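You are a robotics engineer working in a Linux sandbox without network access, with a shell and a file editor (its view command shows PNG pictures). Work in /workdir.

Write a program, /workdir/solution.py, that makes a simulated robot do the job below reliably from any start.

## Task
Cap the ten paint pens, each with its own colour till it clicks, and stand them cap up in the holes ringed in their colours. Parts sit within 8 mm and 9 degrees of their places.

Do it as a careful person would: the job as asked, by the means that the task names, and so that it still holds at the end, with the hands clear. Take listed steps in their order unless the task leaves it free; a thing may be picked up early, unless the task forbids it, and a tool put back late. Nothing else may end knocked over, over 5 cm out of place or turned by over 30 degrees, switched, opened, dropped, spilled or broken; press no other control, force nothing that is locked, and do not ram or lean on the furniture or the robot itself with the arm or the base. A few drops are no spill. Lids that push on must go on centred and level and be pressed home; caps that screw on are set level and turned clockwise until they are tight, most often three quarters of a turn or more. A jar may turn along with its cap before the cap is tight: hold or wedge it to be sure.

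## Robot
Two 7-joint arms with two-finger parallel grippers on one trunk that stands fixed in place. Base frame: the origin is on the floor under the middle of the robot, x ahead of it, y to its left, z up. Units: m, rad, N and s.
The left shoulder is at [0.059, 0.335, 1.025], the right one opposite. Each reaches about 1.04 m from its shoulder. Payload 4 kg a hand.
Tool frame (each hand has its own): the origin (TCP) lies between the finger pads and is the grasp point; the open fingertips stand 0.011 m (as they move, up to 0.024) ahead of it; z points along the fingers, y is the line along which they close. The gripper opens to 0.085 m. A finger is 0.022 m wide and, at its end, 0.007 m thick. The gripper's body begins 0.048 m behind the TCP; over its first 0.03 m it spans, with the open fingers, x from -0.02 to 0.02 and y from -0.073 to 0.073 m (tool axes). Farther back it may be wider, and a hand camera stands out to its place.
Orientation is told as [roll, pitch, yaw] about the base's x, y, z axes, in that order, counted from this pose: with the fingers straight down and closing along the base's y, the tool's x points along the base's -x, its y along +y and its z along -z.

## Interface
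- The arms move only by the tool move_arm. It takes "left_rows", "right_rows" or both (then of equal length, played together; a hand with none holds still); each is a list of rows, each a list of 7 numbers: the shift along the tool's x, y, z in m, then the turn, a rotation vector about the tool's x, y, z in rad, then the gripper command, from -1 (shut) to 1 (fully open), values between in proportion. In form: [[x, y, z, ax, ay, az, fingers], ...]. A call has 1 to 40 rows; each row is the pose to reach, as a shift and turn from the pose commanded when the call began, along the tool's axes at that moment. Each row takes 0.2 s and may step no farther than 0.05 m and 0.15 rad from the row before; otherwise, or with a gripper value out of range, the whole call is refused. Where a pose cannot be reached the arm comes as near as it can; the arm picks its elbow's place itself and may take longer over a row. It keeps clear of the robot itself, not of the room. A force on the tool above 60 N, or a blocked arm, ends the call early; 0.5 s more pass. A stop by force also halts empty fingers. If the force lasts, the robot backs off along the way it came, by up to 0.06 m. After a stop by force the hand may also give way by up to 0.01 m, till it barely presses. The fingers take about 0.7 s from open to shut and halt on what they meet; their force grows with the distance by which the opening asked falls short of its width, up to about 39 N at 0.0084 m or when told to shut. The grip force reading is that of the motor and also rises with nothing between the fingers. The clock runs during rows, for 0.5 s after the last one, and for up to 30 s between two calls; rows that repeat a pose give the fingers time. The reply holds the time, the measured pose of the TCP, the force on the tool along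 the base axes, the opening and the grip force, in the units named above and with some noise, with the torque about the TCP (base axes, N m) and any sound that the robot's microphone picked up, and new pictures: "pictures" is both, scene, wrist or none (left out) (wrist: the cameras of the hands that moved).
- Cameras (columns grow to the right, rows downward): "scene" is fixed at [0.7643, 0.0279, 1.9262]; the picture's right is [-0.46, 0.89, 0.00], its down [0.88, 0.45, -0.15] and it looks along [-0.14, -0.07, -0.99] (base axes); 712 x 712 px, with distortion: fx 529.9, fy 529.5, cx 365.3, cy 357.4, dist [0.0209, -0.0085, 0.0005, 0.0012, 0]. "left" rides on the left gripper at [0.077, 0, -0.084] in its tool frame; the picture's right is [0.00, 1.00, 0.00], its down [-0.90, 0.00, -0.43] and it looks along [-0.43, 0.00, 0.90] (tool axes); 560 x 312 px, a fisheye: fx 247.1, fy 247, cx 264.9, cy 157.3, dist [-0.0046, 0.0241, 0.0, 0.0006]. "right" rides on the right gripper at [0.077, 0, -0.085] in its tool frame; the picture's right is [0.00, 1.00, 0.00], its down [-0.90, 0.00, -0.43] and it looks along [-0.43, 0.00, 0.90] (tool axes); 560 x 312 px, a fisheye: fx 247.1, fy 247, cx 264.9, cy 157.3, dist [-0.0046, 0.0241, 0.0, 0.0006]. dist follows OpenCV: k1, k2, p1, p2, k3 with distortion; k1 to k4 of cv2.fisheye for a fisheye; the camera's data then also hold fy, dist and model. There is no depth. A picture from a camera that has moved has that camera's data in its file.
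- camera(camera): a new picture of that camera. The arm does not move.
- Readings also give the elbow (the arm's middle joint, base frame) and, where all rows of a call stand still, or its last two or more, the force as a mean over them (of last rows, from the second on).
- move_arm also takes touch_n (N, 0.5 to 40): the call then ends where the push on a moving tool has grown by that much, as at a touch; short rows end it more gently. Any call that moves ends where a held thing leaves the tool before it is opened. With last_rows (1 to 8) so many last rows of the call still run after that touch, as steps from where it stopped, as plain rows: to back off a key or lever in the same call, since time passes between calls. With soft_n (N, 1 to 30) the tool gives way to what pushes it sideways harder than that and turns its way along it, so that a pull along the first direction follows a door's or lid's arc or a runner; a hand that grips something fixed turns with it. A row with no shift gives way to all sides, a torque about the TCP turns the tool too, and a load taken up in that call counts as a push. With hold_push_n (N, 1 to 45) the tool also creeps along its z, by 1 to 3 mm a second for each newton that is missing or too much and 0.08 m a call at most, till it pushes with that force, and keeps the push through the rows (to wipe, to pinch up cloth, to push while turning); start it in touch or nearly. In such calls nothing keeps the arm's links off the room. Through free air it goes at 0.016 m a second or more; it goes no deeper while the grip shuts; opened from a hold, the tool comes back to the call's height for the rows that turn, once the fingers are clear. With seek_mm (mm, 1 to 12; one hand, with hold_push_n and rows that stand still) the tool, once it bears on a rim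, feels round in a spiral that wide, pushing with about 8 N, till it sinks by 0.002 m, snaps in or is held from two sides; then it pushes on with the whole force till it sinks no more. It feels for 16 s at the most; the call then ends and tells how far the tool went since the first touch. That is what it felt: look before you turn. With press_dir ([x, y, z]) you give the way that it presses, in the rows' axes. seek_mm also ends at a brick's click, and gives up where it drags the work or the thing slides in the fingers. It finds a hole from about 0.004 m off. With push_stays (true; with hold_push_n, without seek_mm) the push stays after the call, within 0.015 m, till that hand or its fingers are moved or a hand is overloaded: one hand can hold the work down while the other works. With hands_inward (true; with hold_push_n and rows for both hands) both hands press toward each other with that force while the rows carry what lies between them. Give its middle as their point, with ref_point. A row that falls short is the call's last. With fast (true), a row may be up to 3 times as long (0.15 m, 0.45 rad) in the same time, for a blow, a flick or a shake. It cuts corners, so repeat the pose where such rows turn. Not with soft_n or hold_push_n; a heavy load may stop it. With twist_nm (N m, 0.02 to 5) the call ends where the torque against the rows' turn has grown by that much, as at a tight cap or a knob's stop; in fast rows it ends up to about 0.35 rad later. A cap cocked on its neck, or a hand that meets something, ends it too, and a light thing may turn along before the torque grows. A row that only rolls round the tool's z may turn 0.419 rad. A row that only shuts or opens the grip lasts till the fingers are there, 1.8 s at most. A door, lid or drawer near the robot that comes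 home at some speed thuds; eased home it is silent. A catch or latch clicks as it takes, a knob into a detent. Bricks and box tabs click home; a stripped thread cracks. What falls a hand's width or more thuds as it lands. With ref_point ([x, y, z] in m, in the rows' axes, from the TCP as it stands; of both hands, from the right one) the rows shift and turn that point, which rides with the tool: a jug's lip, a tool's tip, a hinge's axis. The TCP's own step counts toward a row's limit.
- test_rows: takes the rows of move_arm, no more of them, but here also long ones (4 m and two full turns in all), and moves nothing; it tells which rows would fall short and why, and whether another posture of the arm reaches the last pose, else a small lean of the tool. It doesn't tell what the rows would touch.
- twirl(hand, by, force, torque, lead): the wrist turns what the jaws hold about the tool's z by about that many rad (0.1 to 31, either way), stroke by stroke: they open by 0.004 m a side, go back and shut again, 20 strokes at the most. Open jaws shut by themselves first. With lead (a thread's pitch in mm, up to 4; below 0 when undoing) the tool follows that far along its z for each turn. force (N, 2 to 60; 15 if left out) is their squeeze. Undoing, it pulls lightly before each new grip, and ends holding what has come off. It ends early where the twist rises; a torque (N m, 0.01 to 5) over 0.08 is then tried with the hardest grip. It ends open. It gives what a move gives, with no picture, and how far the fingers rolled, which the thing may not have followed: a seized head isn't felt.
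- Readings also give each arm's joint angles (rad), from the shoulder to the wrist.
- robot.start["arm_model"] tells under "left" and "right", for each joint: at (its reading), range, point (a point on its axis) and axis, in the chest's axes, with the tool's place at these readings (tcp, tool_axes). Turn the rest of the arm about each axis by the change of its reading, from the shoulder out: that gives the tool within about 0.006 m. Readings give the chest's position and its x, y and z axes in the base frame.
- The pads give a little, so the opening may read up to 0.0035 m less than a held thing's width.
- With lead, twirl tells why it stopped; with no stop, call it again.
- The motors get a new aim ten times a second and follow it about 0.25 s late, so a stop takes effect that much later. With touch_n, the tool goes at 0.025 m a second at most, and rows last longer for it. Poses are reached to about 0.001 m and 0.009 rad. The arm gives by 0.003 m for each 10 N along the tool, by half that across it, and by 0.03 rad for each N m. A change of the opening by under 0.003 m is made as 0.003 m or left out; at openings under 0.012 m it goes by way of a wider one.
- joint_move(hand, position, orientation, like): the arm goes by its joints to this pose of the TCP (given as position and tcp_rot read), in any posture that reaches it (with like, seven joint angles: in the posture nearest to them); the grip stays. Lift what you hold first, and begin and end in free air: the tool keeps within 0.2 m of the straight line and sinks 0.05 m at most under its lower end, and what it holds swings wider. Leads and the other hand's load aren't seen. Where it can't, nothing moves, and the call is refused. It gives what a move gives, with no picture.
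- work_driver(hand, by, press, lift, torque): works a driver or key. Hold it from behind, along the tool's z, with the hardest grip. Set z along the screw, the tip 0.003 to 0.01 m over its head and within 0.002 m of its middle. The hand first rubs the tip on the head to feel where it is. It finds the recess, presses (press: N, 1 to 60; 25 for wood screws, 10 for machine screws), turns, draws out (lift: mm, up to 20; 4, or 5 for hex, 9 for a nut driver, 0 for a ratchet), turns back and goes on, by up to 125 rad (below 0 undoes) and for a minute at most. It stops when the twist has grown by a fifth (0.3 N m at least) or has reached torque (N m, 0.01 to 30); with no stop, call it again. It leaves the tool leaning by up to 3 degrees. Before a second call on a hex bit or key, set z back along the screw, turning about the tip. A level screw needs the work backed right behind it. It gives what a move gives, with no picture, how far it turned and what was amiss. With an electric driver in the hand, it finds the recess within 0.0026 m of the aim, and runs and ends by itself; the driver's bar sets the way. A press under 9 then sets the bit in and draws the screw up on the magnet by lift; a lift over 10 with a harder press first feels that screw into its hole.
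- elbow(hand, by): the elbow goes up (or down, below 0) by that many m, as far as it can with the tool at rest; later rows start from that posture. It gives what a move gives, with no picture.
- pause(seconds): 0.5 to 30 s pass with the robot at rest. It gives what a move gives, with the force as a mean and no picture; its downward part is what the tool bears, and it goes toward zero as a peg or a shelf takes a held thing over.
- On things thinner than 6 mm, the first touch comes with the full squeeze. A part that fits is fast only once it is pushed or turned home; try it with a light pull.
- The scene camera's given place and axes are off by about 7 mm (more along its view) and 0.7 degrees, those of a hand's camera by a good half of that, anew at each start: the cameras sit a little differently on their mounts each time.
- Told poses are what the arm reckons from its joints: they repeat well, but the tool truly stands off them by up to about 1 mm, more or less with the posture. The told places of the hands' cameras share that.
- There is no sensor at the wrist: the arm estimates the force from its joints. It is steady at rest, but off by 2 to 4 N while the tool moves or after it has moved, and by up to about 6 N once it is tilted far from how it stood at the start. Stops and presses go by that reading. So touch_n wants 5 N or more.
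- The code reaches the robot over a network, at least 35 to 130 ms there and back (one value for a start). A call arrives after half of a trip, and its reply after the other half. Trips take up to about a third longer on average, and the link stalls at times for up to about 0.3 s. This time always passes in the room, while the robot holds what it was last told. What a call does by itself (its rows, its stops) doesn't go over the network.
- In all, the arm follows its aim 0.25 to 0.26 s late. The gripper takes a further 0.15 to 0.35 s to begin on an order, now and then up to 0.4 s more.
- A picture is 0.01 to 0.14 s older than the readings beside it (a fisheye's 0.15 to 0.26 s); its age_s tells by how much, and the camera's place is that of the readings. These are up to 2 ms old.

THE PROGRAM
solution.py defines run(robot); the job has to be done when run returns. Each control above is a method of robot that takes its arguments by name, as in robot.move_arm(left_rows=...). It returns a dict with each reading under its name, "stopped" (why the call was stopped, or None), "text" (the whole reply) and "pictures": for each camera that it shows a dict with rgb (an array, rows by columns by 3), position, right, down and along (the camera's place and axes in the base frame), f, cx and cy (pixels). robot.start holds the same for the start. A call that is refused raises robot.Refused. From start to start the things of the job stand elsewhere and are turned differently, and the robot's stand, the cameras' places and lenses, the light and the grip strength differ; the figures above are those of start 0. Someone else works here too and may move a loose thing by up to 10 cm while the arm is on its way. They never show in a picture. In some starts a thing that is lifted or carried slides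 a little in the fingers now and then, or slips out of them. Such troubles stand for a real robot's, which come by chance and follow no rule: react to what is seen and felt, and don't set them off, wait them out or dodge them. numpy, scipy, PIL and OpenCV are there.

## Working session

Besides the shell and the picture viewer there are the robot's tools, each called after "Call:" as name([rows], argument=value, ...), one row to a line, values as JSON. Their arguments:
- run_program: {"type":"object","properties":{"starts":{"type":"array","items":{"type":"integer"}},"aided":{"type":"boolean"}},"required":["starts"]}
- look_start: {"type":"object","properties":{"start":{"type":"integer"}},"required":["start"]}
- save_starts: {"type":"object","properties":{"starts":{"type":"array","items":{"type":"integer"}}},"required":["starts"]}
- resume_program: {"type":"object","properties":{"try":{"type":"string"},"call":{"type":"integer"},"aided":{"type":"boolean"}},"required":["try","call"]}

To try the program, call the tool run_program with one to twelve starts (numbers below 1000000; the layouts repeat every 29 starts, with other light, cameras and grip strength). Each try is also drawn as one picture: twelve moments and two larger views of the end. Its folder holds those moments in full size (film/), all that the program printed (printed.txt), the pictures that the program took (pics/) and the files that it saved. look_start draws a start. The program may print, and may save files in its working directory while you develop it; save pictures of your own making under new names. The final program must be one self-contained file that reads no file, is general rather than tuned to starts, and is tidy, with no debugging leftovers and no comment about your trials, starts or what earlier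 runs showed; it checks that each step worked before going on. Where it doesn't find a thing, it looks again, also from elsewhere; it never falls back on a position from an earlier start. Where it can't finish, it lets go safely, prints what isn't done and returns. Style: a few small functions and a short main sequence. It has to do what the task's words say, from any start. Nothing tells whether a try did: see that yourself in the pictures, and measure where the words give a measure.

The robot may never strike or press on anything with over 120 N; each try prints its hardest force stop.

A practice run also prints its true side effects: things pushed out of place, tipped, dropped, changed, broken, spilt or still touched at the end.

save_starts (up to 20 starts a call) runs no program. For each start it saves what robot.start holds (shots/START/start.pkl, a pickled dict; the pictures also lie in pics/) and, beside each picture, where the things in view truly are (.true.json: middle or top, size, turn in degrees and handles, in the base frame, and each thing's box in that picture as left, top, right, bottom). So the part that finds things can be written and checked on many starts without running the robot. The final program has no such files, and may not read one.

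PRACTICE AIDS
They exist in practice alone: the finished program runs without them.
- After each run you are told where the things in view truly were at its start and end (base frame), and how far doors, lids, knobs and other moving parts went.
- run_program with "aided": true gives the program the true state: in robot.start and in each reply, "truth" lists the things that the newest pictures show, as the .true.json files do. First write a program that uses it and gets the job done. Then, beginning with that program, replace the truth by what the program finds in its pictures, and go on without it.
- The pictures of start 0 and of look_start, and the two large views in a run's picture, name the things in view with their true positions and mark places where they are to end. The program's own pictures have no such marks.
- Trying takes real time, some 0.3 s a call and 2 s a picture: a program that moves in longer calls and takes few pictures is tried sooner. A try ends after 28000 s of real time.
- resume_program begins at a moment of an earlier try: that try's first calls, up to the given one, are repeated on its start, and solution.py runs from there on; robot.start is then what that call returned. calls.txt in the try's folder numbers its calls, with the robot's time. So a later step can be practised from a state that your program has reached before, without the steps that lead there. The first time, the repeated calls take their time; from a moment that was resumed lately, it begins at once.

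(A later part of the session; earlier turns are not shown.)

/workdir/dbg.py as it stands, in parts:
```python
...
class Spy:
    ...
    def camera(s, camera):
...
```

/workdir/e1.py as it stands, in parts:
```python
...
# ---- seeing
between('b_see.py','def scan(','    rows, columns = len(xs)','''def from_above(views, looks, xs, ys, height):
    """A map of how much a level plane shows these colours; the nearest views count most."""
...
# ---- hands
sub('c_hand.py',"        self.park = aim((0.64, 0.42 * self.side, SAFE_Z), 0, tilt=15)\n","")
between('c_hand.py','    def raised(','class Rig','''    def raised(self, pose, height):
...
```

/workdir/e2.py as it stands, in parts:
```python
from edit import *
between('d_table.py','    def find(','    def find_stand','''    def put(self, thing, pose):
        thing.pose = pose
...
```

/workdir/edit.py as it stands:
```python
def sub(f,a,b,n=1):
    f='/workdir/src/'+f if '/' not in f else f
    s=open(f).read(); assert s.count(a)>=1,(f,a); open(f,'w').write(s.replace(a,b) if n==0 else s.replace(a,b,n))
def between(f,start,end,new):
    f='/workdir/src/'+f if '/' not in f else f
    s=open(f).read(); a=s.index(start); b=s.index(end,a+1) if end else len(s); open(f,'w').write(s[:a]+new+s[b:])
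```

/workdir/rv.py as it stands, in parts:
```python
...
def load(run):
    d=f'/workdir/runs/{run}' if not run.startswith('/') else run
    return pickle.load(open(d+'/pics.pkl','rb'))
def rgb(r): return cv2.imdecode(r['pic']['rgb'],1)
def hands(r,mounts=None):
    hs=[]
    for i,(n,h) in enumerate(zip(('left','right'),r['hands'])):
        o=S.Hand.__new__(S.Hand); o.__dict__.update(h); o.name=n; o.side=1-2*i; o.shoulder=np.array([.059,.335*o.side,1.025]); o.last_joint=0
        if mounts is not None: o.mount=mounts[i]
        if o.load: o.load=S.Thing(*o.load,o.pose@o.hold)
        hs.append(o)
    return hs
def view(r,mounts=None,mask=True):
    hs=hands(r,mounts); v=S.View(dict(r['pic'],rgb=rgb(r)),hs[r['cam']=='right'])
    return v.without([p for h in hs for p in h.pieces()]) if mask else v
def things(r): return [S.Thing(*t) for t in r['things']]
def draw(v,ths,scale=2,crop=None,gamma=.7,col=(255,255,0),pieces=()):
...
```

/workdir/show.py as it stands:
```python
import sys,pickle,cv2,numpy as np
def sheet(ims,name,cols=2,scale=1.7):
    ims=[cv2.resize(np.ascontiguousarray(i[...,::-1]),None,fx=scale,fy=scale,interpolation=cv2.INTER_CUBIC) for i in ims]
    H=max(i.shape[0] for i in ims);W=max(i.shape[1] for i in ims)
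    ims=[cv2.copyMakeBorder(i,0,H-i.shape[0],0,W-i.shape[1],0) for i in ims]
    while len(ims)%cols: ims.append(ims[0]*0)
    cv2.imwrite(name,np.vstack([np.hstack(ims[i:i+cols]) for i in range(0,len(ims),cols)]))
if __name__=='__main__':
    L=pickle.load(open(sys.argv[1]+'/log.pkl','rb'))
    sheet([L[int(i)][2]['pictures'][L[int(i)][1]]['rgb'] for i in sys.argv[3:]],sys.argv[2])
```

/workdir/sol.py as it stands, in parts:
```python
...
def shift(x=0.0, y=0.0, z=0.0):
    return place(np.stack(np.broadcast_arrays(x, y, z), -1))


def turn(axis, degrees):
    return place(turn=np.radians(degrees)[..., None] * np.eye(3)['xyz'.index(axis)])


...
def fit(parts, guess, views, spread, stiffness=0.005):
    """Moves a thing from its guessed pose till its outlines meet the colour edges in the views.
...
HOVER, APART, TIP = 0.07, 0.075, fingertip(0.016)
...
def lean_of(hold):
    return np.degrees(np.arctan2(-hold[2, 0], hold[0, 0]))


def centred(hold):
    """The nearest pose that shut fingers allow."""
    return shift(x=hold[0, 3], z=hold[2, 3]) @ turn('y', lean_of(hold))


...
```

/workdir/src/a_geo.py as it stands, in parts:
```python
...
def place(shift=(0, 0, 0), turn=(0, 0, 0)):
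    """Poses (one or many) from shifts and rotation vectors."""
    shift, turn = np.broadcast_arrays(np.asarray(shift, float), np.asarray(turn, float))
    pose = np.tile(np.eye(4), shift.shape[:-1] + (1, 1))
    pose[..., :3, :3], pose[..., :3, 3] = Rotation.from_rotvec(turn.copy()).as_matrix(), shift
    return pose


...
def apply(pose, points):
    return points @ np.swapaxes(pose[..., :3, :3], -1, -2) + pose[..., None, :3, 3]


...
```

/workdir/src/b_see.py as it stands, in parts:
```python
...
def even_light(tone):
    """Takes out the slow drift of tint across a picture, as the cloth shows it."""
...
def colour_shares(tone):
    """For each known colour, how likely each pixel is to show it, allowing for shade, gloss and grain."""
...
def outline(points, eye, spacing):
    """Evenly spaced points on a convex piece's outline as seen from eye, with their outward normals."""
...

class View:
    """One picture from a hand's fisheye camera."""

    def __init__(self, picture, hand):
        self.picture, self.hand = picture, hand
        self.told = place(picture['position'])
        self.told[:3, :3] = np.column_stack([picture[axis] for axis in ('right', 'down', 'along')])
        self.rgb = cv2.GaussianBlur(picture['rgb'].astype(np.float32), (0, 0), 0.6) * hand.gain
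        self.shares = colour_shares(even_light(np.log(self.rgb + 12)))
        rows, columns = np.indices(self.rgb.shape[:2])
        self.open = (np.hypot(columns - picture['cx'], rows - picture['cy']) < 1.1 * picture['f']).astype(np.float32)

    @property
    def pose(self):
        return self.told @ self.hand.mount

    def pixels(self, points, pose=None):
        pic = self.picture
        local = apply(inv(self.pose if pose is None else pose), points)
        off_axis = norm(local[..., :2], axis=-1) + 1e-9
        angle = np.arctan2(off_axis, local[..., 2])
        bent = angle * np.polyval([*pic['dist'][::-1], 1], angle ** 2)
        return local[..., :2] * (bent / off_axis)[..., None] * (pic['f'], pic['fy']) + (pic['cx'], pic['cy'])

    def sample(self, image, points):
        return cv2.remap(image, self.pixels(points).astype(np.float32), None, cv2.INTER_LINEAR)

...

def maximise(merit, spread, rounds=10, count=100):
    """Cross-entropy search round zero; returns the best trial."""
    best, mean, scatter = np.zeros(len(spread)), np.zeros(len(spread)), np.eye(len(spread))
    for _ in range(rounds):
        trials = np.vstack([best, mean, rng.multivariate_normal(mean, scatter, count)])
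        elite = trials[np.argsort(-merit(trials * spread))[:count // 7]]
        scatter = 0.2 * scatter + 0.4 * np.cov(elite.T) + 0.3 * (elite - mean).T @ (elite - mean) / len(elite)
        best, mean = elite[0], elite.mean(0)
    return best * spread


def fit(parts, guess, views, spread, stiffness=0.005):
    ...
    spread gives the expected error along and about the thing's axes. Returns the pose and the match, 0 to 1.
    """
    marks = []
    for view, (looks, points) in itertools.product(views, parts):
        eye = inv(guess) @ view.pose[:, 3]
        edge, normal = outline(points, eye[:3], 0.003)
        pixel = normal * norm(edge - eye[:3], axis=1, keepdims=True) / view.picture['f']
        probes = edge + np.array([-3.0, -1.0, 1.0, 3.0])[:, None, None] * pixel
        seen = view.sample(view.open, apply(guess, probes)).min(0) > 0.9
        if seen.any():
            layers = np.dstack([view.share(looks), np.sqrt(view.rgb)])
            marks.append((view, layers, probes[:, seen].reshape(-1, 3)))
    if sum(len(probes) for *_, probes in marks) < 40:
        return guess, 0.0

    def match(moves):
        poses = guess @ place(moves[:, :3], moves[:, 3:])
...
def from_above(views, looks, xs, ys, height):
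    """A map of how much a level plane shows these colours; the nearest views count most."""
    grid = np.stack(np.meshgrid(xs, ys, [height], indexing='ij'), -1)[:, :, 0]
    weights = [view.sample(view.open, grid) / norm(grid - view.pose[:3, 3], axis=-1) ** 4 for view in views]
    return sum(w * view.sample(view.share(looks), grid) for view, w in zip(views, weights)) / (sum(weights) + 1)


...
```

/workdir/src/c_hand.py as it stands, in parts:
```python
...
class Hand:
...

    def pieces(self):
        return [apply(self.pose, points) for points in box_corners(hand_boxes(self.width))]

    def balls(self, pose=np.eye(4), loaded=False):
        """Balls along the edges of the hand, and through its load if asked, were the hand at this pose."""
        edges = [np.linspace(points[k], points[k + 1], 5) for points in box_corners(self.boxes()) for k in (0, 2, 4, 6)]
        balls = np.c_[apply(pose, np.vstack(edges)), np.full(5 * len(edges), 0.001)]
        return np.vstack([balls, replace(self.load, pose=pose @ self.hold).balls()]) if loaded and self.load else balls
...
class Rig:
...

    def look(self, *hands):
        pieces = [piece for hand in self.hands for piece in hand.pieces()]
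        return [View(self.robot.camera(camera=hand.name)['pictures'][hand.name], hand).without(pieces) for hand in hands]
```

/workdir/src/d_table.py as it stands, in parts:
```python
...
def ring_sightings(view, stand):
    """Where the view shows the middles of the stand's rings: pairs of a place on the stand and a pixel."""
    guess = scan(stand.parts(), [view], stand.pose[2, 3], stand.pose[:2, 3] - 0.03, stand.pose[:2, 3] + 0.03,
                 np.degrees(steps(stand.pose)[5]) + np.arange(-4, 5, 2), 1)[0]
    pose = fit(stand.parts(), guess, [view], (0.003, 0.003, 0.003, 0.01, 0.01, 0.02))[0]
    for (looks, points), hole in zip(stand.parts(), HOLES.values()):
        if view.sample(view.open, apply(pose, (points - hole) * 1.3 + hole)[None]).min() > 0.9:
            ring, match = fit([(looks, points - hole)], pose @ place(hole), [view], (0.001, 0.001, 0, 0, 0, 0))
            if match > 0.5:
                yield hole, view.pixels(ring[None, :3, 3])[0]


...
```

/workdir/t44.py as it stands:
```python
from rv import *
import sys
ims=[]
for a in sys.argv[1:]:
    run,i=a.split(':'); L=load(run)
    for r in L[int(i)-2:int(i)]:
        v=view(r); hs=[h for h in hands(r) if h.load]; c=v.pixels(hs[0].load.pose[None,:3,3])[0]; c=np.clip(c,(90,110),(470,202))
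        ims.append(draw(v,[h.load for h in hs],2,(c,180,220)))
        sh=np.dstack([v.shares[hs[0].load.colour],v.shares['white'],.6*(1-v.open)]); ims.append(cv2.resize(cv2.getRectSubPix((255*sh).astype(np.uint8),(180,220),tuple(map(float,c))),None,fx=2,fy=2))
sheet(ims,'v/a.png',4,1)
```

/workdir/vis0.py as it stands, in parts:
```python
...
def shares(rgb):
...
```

View /workdir/v/a.png

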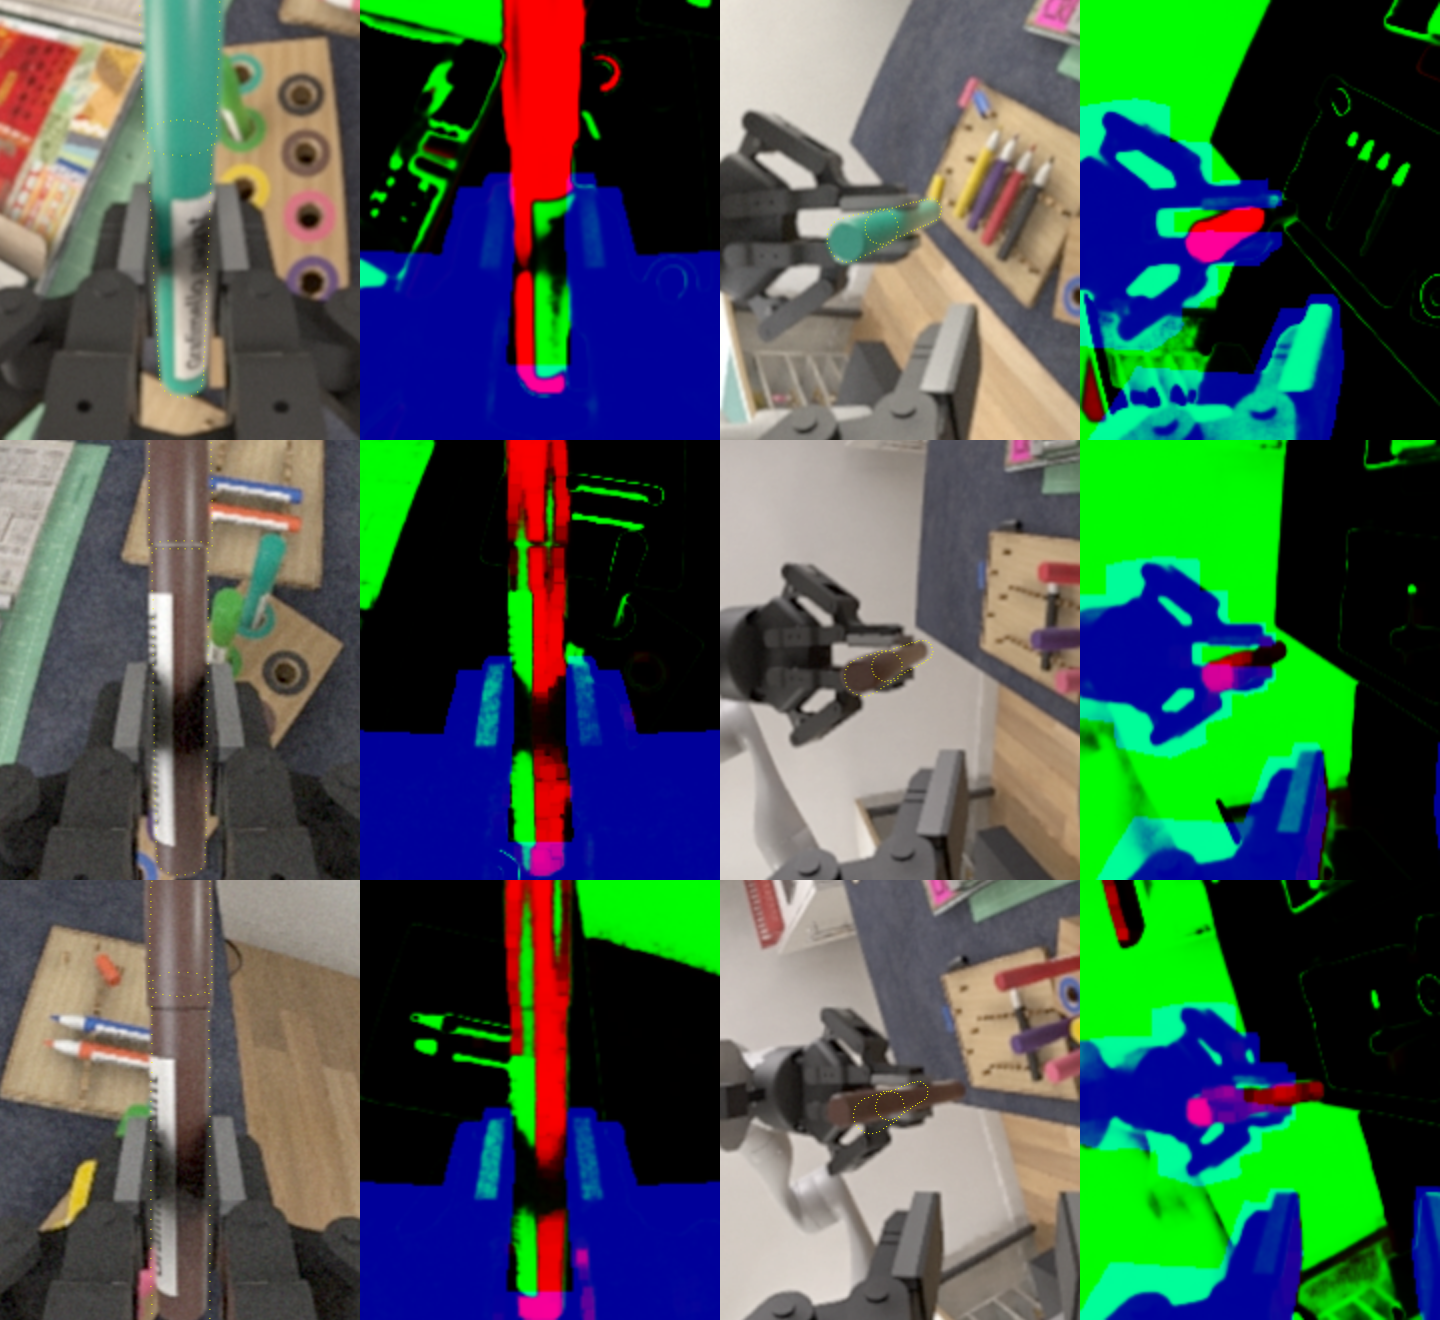

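```bash
cd /workdir && free -g | head -2; df -h . | tail -1; cat > e3.py <<'E'
from edit import *
between('b_see.py','class View:','    @property','''class View:
    """One picture from a hand's fisheye camera. depth tells how far one can see at each pixel, given the blockers."""

    def __init__(self, picture, hand, blockers=()):
        self.picture, self.hand = picture, hand
        self.told = place(picture['position'])
        self.told[:3, :3] = np.column_stack([picture[axis] for axis in ('right', 'down', 'along')])
        self.rgb = cv2.GaussianBlur(picture['rgb'].astype(np.float32), (0, 0), 0.6) * hand.gain
        self.shares = colour_shares(even_light(np.log(self.rgb + 12)))
        rows, columns = np.indices(self.rgb.shape[:2])
        self.depth = np.float32(9) * (np.hypot(columns - picture['cx'], rows - picture['cy']) < 1.1 * picture['f'])
        for points in blockers:
            covered = self.cover([points])
            self.depth[covered] = self.depth[covered].clip(max=self.distance(points.mean(0)) - 0.015)

''')
between('b_see.py','    def sample(','def maximise','''    def distance(self, points):
        return norm(points - self.pose[:3, 3], axis=-1)

    def sample(self, image, points, method=cv2.INTER_LINEAR):
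        return cv2.remap(image, self.pixels(points).astype(np.float32), None, method)

    def shows(self, points):
        return self.sample(self.depth, points, cv2.INTER_NEAREST) > self.distance(points)

    def share(self, looks):
        return sum(self.shares[name] for name in looks)

    def cover(self, pieces, margin=0):
        """The pixels that convex pieces cover."""
        covered = np.zeros(self.depth.shape, np.uint8)
        for points in pieces:
            if apply(inv(self.pose), points)[:, 2].min() > 0.005:
                cv2.fillPoly(covered, [np.round(self.pixels(outline(points, self.pose[:3, 3], 0.002)[0])).astype(np.int32)], 1)
        return cv2.dilate(covered, None, iterations=margin) > 0

    def without(self, pieces, margin=0):
        """The same view with the pixels left out that convex pieces cover."""
        view = copy.copy(self)
        view.depth = self.depth * ~self.cover(pieces, margin)
        return view


''')
sub('b_see.py',"seen = view.sample(view.open, apply(guess, probes)).min(0) > 0.9","seen = view.shows(apply(guess, probes)).all(0)")
sub('b_see.py',"view.sample(view.open, grid) / norm(grid - view.pose[:3, 3], axis=-1) ** 4","view.shows(grid) / view.distance(grid) ** 4")
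sub('d_table.py',"view.sample(view.open, apply(pose, (points - hole) * 1.3 + hole)[None]).min() > 0.9","view.shows(apply(pose, (points - hole) * 1.3 + hole)[None]).all()")
between('c_hand.py','    def look(',None,'''    def pieces(self):
        return [piece for hand in self.hands for piece in hand.pieces()]

    def look(self, *hands):
        return [View(self.robot.camera(camera=hand.name)['pictures'][hand.name], hand, self.pieces()) for hand in hands]

''')
sub('/workdir/rv.py',"""v=S.View(dict(r['pic'],rgb=rgb(r)),hs[r['cam']=='right'])
    return v.without([p for h in hs for p in h.pieces()]) if mask else v""","""return S.View(dict(r['pic'],rgb=rgb(r)),hs[r['cam']=='right'],[p for h in hs for p in h.pieces()] if mask else [])""")
sub('/workdir/rv.py',"o.last_joint=0","o.last_joint=0; o.opening=0")
sub('/workdir/t44.py',".6*(1-v.open)",".6*(v.depth<1)")
E
python3 e3.py; sh mk.sh; cat > mkcache.py <<'E'
"""cache of in-hand view pairs"""
from rv import *
import os
os.makedirs('cache',exist_ok=True)
def groups(L):
    i=0
    while i<len(L)-1:
        a,b=L[i],L[i+1]
        if a['tag'] in('meet','stand_pen') and b['tag']==a['tag'] and a['cam']!=b['cam'] and np.allclose(a['hands'][0]['pose'],b['hands'][0]['pose']): yield i; i+=2
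        else: i+=1
for run in sys.argv[1:]:
    L=load(run); out=[]
    for i in groups(L):
        hs=hands(L[i]); cols={h.load.colour for h in hs if h.load} or set(L[i]['stood'][-1:])
        vs=[view(L[i]),view(L[i+1])]
        for v in vs:
            v.shares={k:v.shares[k].astype(np.float16) for k in cols|{'white'}}; v.rgb=v.rgb.astype(np.float16); v.picture={k:x for k,x in v.picture.items() if k!='rgb'}; v.depth=v.depth.astype(np.float16)
        out.append(dict(run=run,i=i,tag=L[i]['tag'],hs=hs,vs=vs,T={t['name']:t for r in L[i:i+2] for t in r['truth'] or []},things=L[i]['things'],stood=L[i]['stood']))
    pickle.dump(out,open(f'cache/{run}.hand','wb')); print(run,len(out))
E
(python3 mkcache.py 011_start1 011_start3 011_start5 011_start6 &  python3 mkcache.py 011_start7 011_start11 011_start25; wait); du -sh cache
```

```text
               total        used        free      shared  buff/cache   available
Mem:               3           0           3           0           0           3
/dev/vda        252G  2.9G   79G   4% /
011_start7 36
011_start11 40
011_start25 39
011_start1 38
011_start3 20
011_start5 48
011_start6 39
1.1G	cache
```

```bash
cd /workdir && cat > ev_hand.py <<'E'
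from rv import *
from numpy.linalg import inv,norm
import glob,time,importlib,multiprocessing as mp
from dataclasses import replace
cv2.setNumThreads(1)
def true_hold(h,T):
    t=T.get(h.load.colour+(' pen cap' if h.load.kind=='cap' else ' paint pen'))
    if not t: return None
    q=inv(h.pose)@np.r_[t['centre'],1]; l0=S.lean_of(h.hold); ls=l0+np.arange(-30,30,.25)
    ax=(h.pose@S.turn('y',ls))[:,:3,0]; tilt=np.degrees(np.arccos(ax[:,2])); c=((tilt-t['tilt'])/.5)**2+((ls-l0)/3)**2
    if h.load.kind=='cap': c=np.minimum(c,((180-tilt-t['tilt'])/.5)**2+((ls-l0)/3)**2)
    k=T.get(h.load.colour+' pen cap')
    if h.load.kind=='capped pen' and k: c+=(norm(np.array(t['centre'])+.0507*ax-k['centre'],axis=1)/.0005)**2
    return S.shift(q[0],0,q[2])@S.turn('y',ls[c.argmin()])
def work(a):
    f,name=a; import variants; fn=getattr(variants,name); out=[]; r=np.random.default_rng(1)
    for g in pickle.load(open(f,'rb')):
        for v in g['vs']: v.shares={k:x.astype(np.float32) for k,x in v.shares.items()}; v.rgb=v.rgb.astype(np.float32); v.depth=v.depth.astype(np.float32)
        for h in g['hs']:
            if not h.load: continue
            th=true_hold(h,g['T'])
            if th is None: continue
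            for case,(d,ang) in enumerate(((.0012,1),(.008,8),(.004,22))):
                ph=r.uniform(0,6.28); pads=S.shift(z=.013); prior=S.shift(d*np.cos(ph),0,d*np.sin(ph))@pads@S.turn('y',ang*r.choice([-1,1]))@inv(pads)@th
                h.hold=prior; h.load.pose=h.pose@prior; t0=time.time()
                hold,m=fn(h,g['vs'],[p for x in g['hs'] for p in x.pieces()])
                axial=abs(th[2,0])>.5 and h.load.kind=='capped pen' and g['tag']=='stand_pen'
                e=(inv(th)@hold@np.array([{'cap':-.02,'pen':.045}.get(h.load.kind,-.064 if g['tag']=='stand_pen' else .057),0,0,1]))[:3]-np.array([{'cap':-.02,'pen':.045}.get(h.load.kind,-.064 if g['tag']=='stand_pen' else .057),0,0])
                out.append((g['run'],g['i']+2,g['tag'][:5]+' '+h.load.kind[:6],h.load.colour,case,e[2]*1e3,e[0]*1e3,m,time.time()-t0))
    return out
if __name__=='__main__':
    fs=sorted(glob.glob('cache/*.hand'))
    for name in sys.argv[1:]:
        with mp.Pool(2) as p: R=sum(p.map(work,[(f,name) for f in fs],1),[])
        pickle.dump(R,open(f'cache/{name}.res','wb')); print('==',name,'t %.2f'%np.mean([x[-1] for x in R]))
        for k in sorted({x[2] for x in R}):
            s=''
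            for c in range(3):
                A=np.array([x[5:8] for x in R if x[2]==k and x[4]==c]); a=np.abs(A[:,0]); s+='| bias %4.1f p50 %.1f p90 %4.1f >4:%2d ax90 %.1f '%(np.median(A[:,0]),np.median(a),np.percentile(a,90),(a>4).sum(),np.percentile(abs(A[:,1]),90))
            print('%-13s n%3d'%(k,len(A)),s)
E
cat > variants.py <<'E'
from sol import *
def base(hand,views,pieces):
    parts, pads, best = hand.load.parts(), hand.pose @ shift(z=TIP - 0.01), (-1, None)
    for angle in (0, -10, 10, -22, 22, -36, 36):
        if abs(angle) <= 10 or best[0] < 0.4:
            guess = pads @ turn('y', angle) @ inv(pads) @ hand.load.pose
            pose, _ = fit(parts, guess, views, (0.005, 0.0003, 0.005, 0, 0.06, 0.003))
            pose, match = fit(parts, pose, views, (0.001, 0.0005, 0.001, 0, 0.02, 0.005))
            best = max(best, (match - 0.004 * abs(angle), pose), key=lambda pair: pair[0])
    return centred(inv(hand.pose) @ best[1]),best[0]
E
export OMP_NUM_THREADS=1 OPENBLAS_NUM_THREADS=1; time python3 ev_hand.py base
```

```text
== base t 0.81
meet cap      n 35 | bias  0.4 p50 0.6 p90  1.4 >4: 0 ax90 1.2 | bias  0.2 p50 0.6 p90  1.8 >4: 0 ax90 1.3 | bias  0.2 p50 0.9 p90  2.4 >4: 0 ax90 1.4 
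meet capped   n 62 | bias  0.8 p50 0.8 p90  2.0 >4: 1 ax90 1.6 | bias  0.6 p50 0.8 p90  2.1 >4: 1 ax90 2.2 | bias  1.2 p50 1.3 p90  6.6 >4:14 ax90 2.8 
meet pen      n 82 | bias  0.3 p50 0.6 p90  1.9 >4: 2 ax90 1.8 | bias  0.2 p50 0.7 p90  2.0 >4: 4 ax90 1.7 | bias  0.4 p50 0.8 p90  4.4 >4:10 ax90 2.0 
stand capped  n 58 | bias -0.1 p50 1.0 p90  2.3 >4: 0 ax90 2.8 | bias -0.1 p50 1.0 p90  2.3 >4: 1 ax90 5.7 | bias -0.1 p50 1.1 p90  2.8 >4: 2 ax90 3.5 
real	5m20.946s
user	8m27.513s
sys	0m26.763s
```

```bash
cd /workdir && cat > outl.py <<'E'
import pickle,sys,numpy as np
R=pickle.load(open(f'cache/{sys.argv[1]}.res','rb'))
for i in range(0,len(R),3):
    x=R[i:i+3]
    if max(abs(a[5]) for a in x[:int(sys.argv[2])])>3.2: print(x[0][0][4:],*x[0][1:4],' '.join('(%.1f %.1f m%.2f)'%a[5:8] for a in x))
for c in sorted({x[3] for x in R}): print(c,np.percentile([x[7] for x in R if x[3]==c and x[4]==0 and 'meet cap'!=x[2]],[0,50]).round(2),end=' ')
E
python3 outl.py base 3
```

```text
start1 41 meet capped yellow (0.3 -0.5 m0.70) (0.2 -0.6 m0.70) (5.5 1.7 m0.63)
start1 63 meet pen brown (-4.7 1.5 m0.32) (-4.8 1.6 m0.32) (6.9 -3.2 m0.33)
start1 65 meet pen brown (-5.2 -0.0 m0.34) (-1.3 -1.7 m0.31) (-5.2 -0.0 m0.25)
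start1 103 stand capped teal (-2.2 3.7 m0.53) (-2.2 3.7 m0.49) (5.1 3.2 m0.43)
start11 57 meet cap teal (-2.6 -1.0 m0.72) (-3.1 -1.0 m0.72) (-3.5 -1.6 m0.65)
start11 83 meet capped red (1.0 -0.1 m0.51) (1.0 -0.2 m0.51) (8.1 -0.5 m0.54)
start11 85 stand capped red (2.4 2.4 m0.41) (4.5 -8.8 m0.41) (2.4 3.1 m0.31)
start11 142 meet capped black (0.7 -2.9 m0.41) (0.6 -6.1 m0.41) (20.1 -6.3 m0.32)
start25 67 stand capped purple (1.8 -0.5 m0.87) (2.0 -0.6 m0.85) (4.7 0.8 m0.72)
start25 108 meet pen brown (-1.0 -1.5 m0.26) (-1.4 -1.7 m0.27) (-6.7 -3.7 m0.27)
start25 112 meet pen brown (-1.3 -1.5 m0.31) (-1.1 -1.6 m0.31) (20.3 -4.6 m0.26)
start25 114 meet capped brown (2.9 -0.7 m0.34) (3.8 -0.6 m0.37) (3.4 4.8 m0.28)
start3 17 meet pen brown (0.8 3.9 m0.34) (-19.6 2.1 m0.41) (0.9 3.7 m0.30)
start3 19 meet pen brown (-1.2 0.5 m0.46) (-7.0 -0.1 m0.40) (-7.1 0.0 m0.35)
start3 23 meet pen brown (-0.5 -0.9 m0.40) (-4.5 0.4 m0.42) (-0.2 -0.5 m0.31)
start3 25 meet pen brown (3.6 -0.7 m0.26) (3.7 -0.8 m0.25) (3.6 -0.5 m0.21)
start3 32 meet cap green (-2.2 -0.5 m0.94) (-2.2 -0.5 m0.95) (-3.7 -0.4 m0.95)
start3 34 meet capped green (2.2 0.1 m0.59) (2.1 0.1 m0.59) (4.1 -0.5 m0.62)
start5 45 meet pen yellow (-2.8 -0.5 m0.48) (-2.9 -0.6 m0.48) (14.2 1.5 m0.44)
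start5 49 meet pen yellow (-2.4 -1.4 m0.58) (-2.0 -0.6 m0.55) (-4.4 0.4 m0.47)
start5 51 meet capped yellow (0.1 -0.4 m0.67) (0.2 -0.5 m0.66) (7.5 -1.7 m0.66)
start5 62 meet capped teal (0.8 -1.2 m0.65) (0.9 -1.1 m0.62) (6.7 -2.0 m0.63)
start5 73 meet capped purple (0.9 -0.5 m0.63) (1.9 0.0 m0.54) (4.4 -1.0 m0.63)
start5 84 meet capped red (0.9 -1.1 m0.63) (0.9 -1.2 m0.62) (4.9 -1.5 m0.64)
start5 114 meet pen brown (1.0 -0.4 m0.35) (0.1 -0.4 m0.34) (4.3 1.5 m0.28)
start5 118 meet capped brown (-0.4 -1.5 m0.43) (-0.6 -1.6 m0.44) (20.3 -6.9 m0.41)
start5 150 meet capped orange (2.2 0.9 m0.73) (2.4 1.0 m0.73) (7.0 2.7 m0.70)
start5 186 meet capped black (8.8 -2.8 m0.41) (8.7 -2.8 m0.46) (9.0 -2.9 m0.50)
start6 19 meet capped green (0.4 -0.4 m0.61) (0.4 -0.3 m0.61) (5.3 -1.1 m0.60)
start6 68 meet capped yellow (0.9 -1.7 m0.69) (1.2 -1.5 m0.69) (6.0 1.3 m0.66)
start6 70 stand capped yellow (-3.6 2.2 m0.55) (-3.8 2.4 m0.54) (-3.6 2.3 m0.45)
start6 112 meet pen purple (-0.8 -1.0 m0.50) (-0.8 -0.9 m0.47) (-4.4 -0.3 m0.43)
start7 19 meet capped brown (1.3 -0.7 m0.56) (1.5 -0.7 m0.57) (6.2 -0.9 m0.57)
start7 28 meet pen pink (-0.0 -0.7 m0.54) (-0.5 -0.8 m0.50) (14.1 0.2 m0.47)
start7 54 stand capped red (-1.9 0.4 m0.70) (-1.9 0.3 m0.70) (-3.4 4.1 m0.65)
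start7 108 meet capped purple (0.8 -2.4 m0.64) (3.9 6.9 m0.56) (0.8 -2.8 m0.62)
black [0.17 0.44] blue [0.4 0.7] brown [0.26 0.37] green [0.49 0.57] orange [0.44 0.65] pink [0.43 0.61] purple [0.43 0.57] red [0.41 0.54] teal [0.46 0.65] yellow [0.48 0.65] 
```

```bash
cd /workdir && cat > t45.py <<'E'
from rv import *
import sys
L_={**S.PAINTS,**S.GROUNDS}; pal=np.array([{'brown':(255,0,255),'black':(0,255,255),'cloth':(0,0,90),'dark wood':(90,60,0)}.get(k,v) for k,v in L_.items()],np.float32)
ims=[]
for a in sys.argv[1:]:
    run,i=a.split(':'); L=load(run)
    for r in L[int(i)-2:int(i)]:
        v=view(r); hs=sorted([h for h in hands(r) if h.load],key=lambda h:h.load.kind=='cap'); c=v.pixels(hs[0].load.pose[None,:3,3])[0]; c=np.clip(c,(90,110),(470,202))
        ims.append(draw(v,[],2,(c,180,220)))
        sh=np.dstack(list(v.shares.values()))@pal; ims.append(cv2.resize(cv2.getRectSubPix(sh.clip(0,255).astype(np.uint8),(180,220),tuple(map(float,c))),None,fx=2,fy=2))
sheet(ims,'v/a.png',4,1)
E
python3 t45.py 011_start1:63 011_start3:25 011_start25:108 011_start5:186
```

```text
(no output)
```

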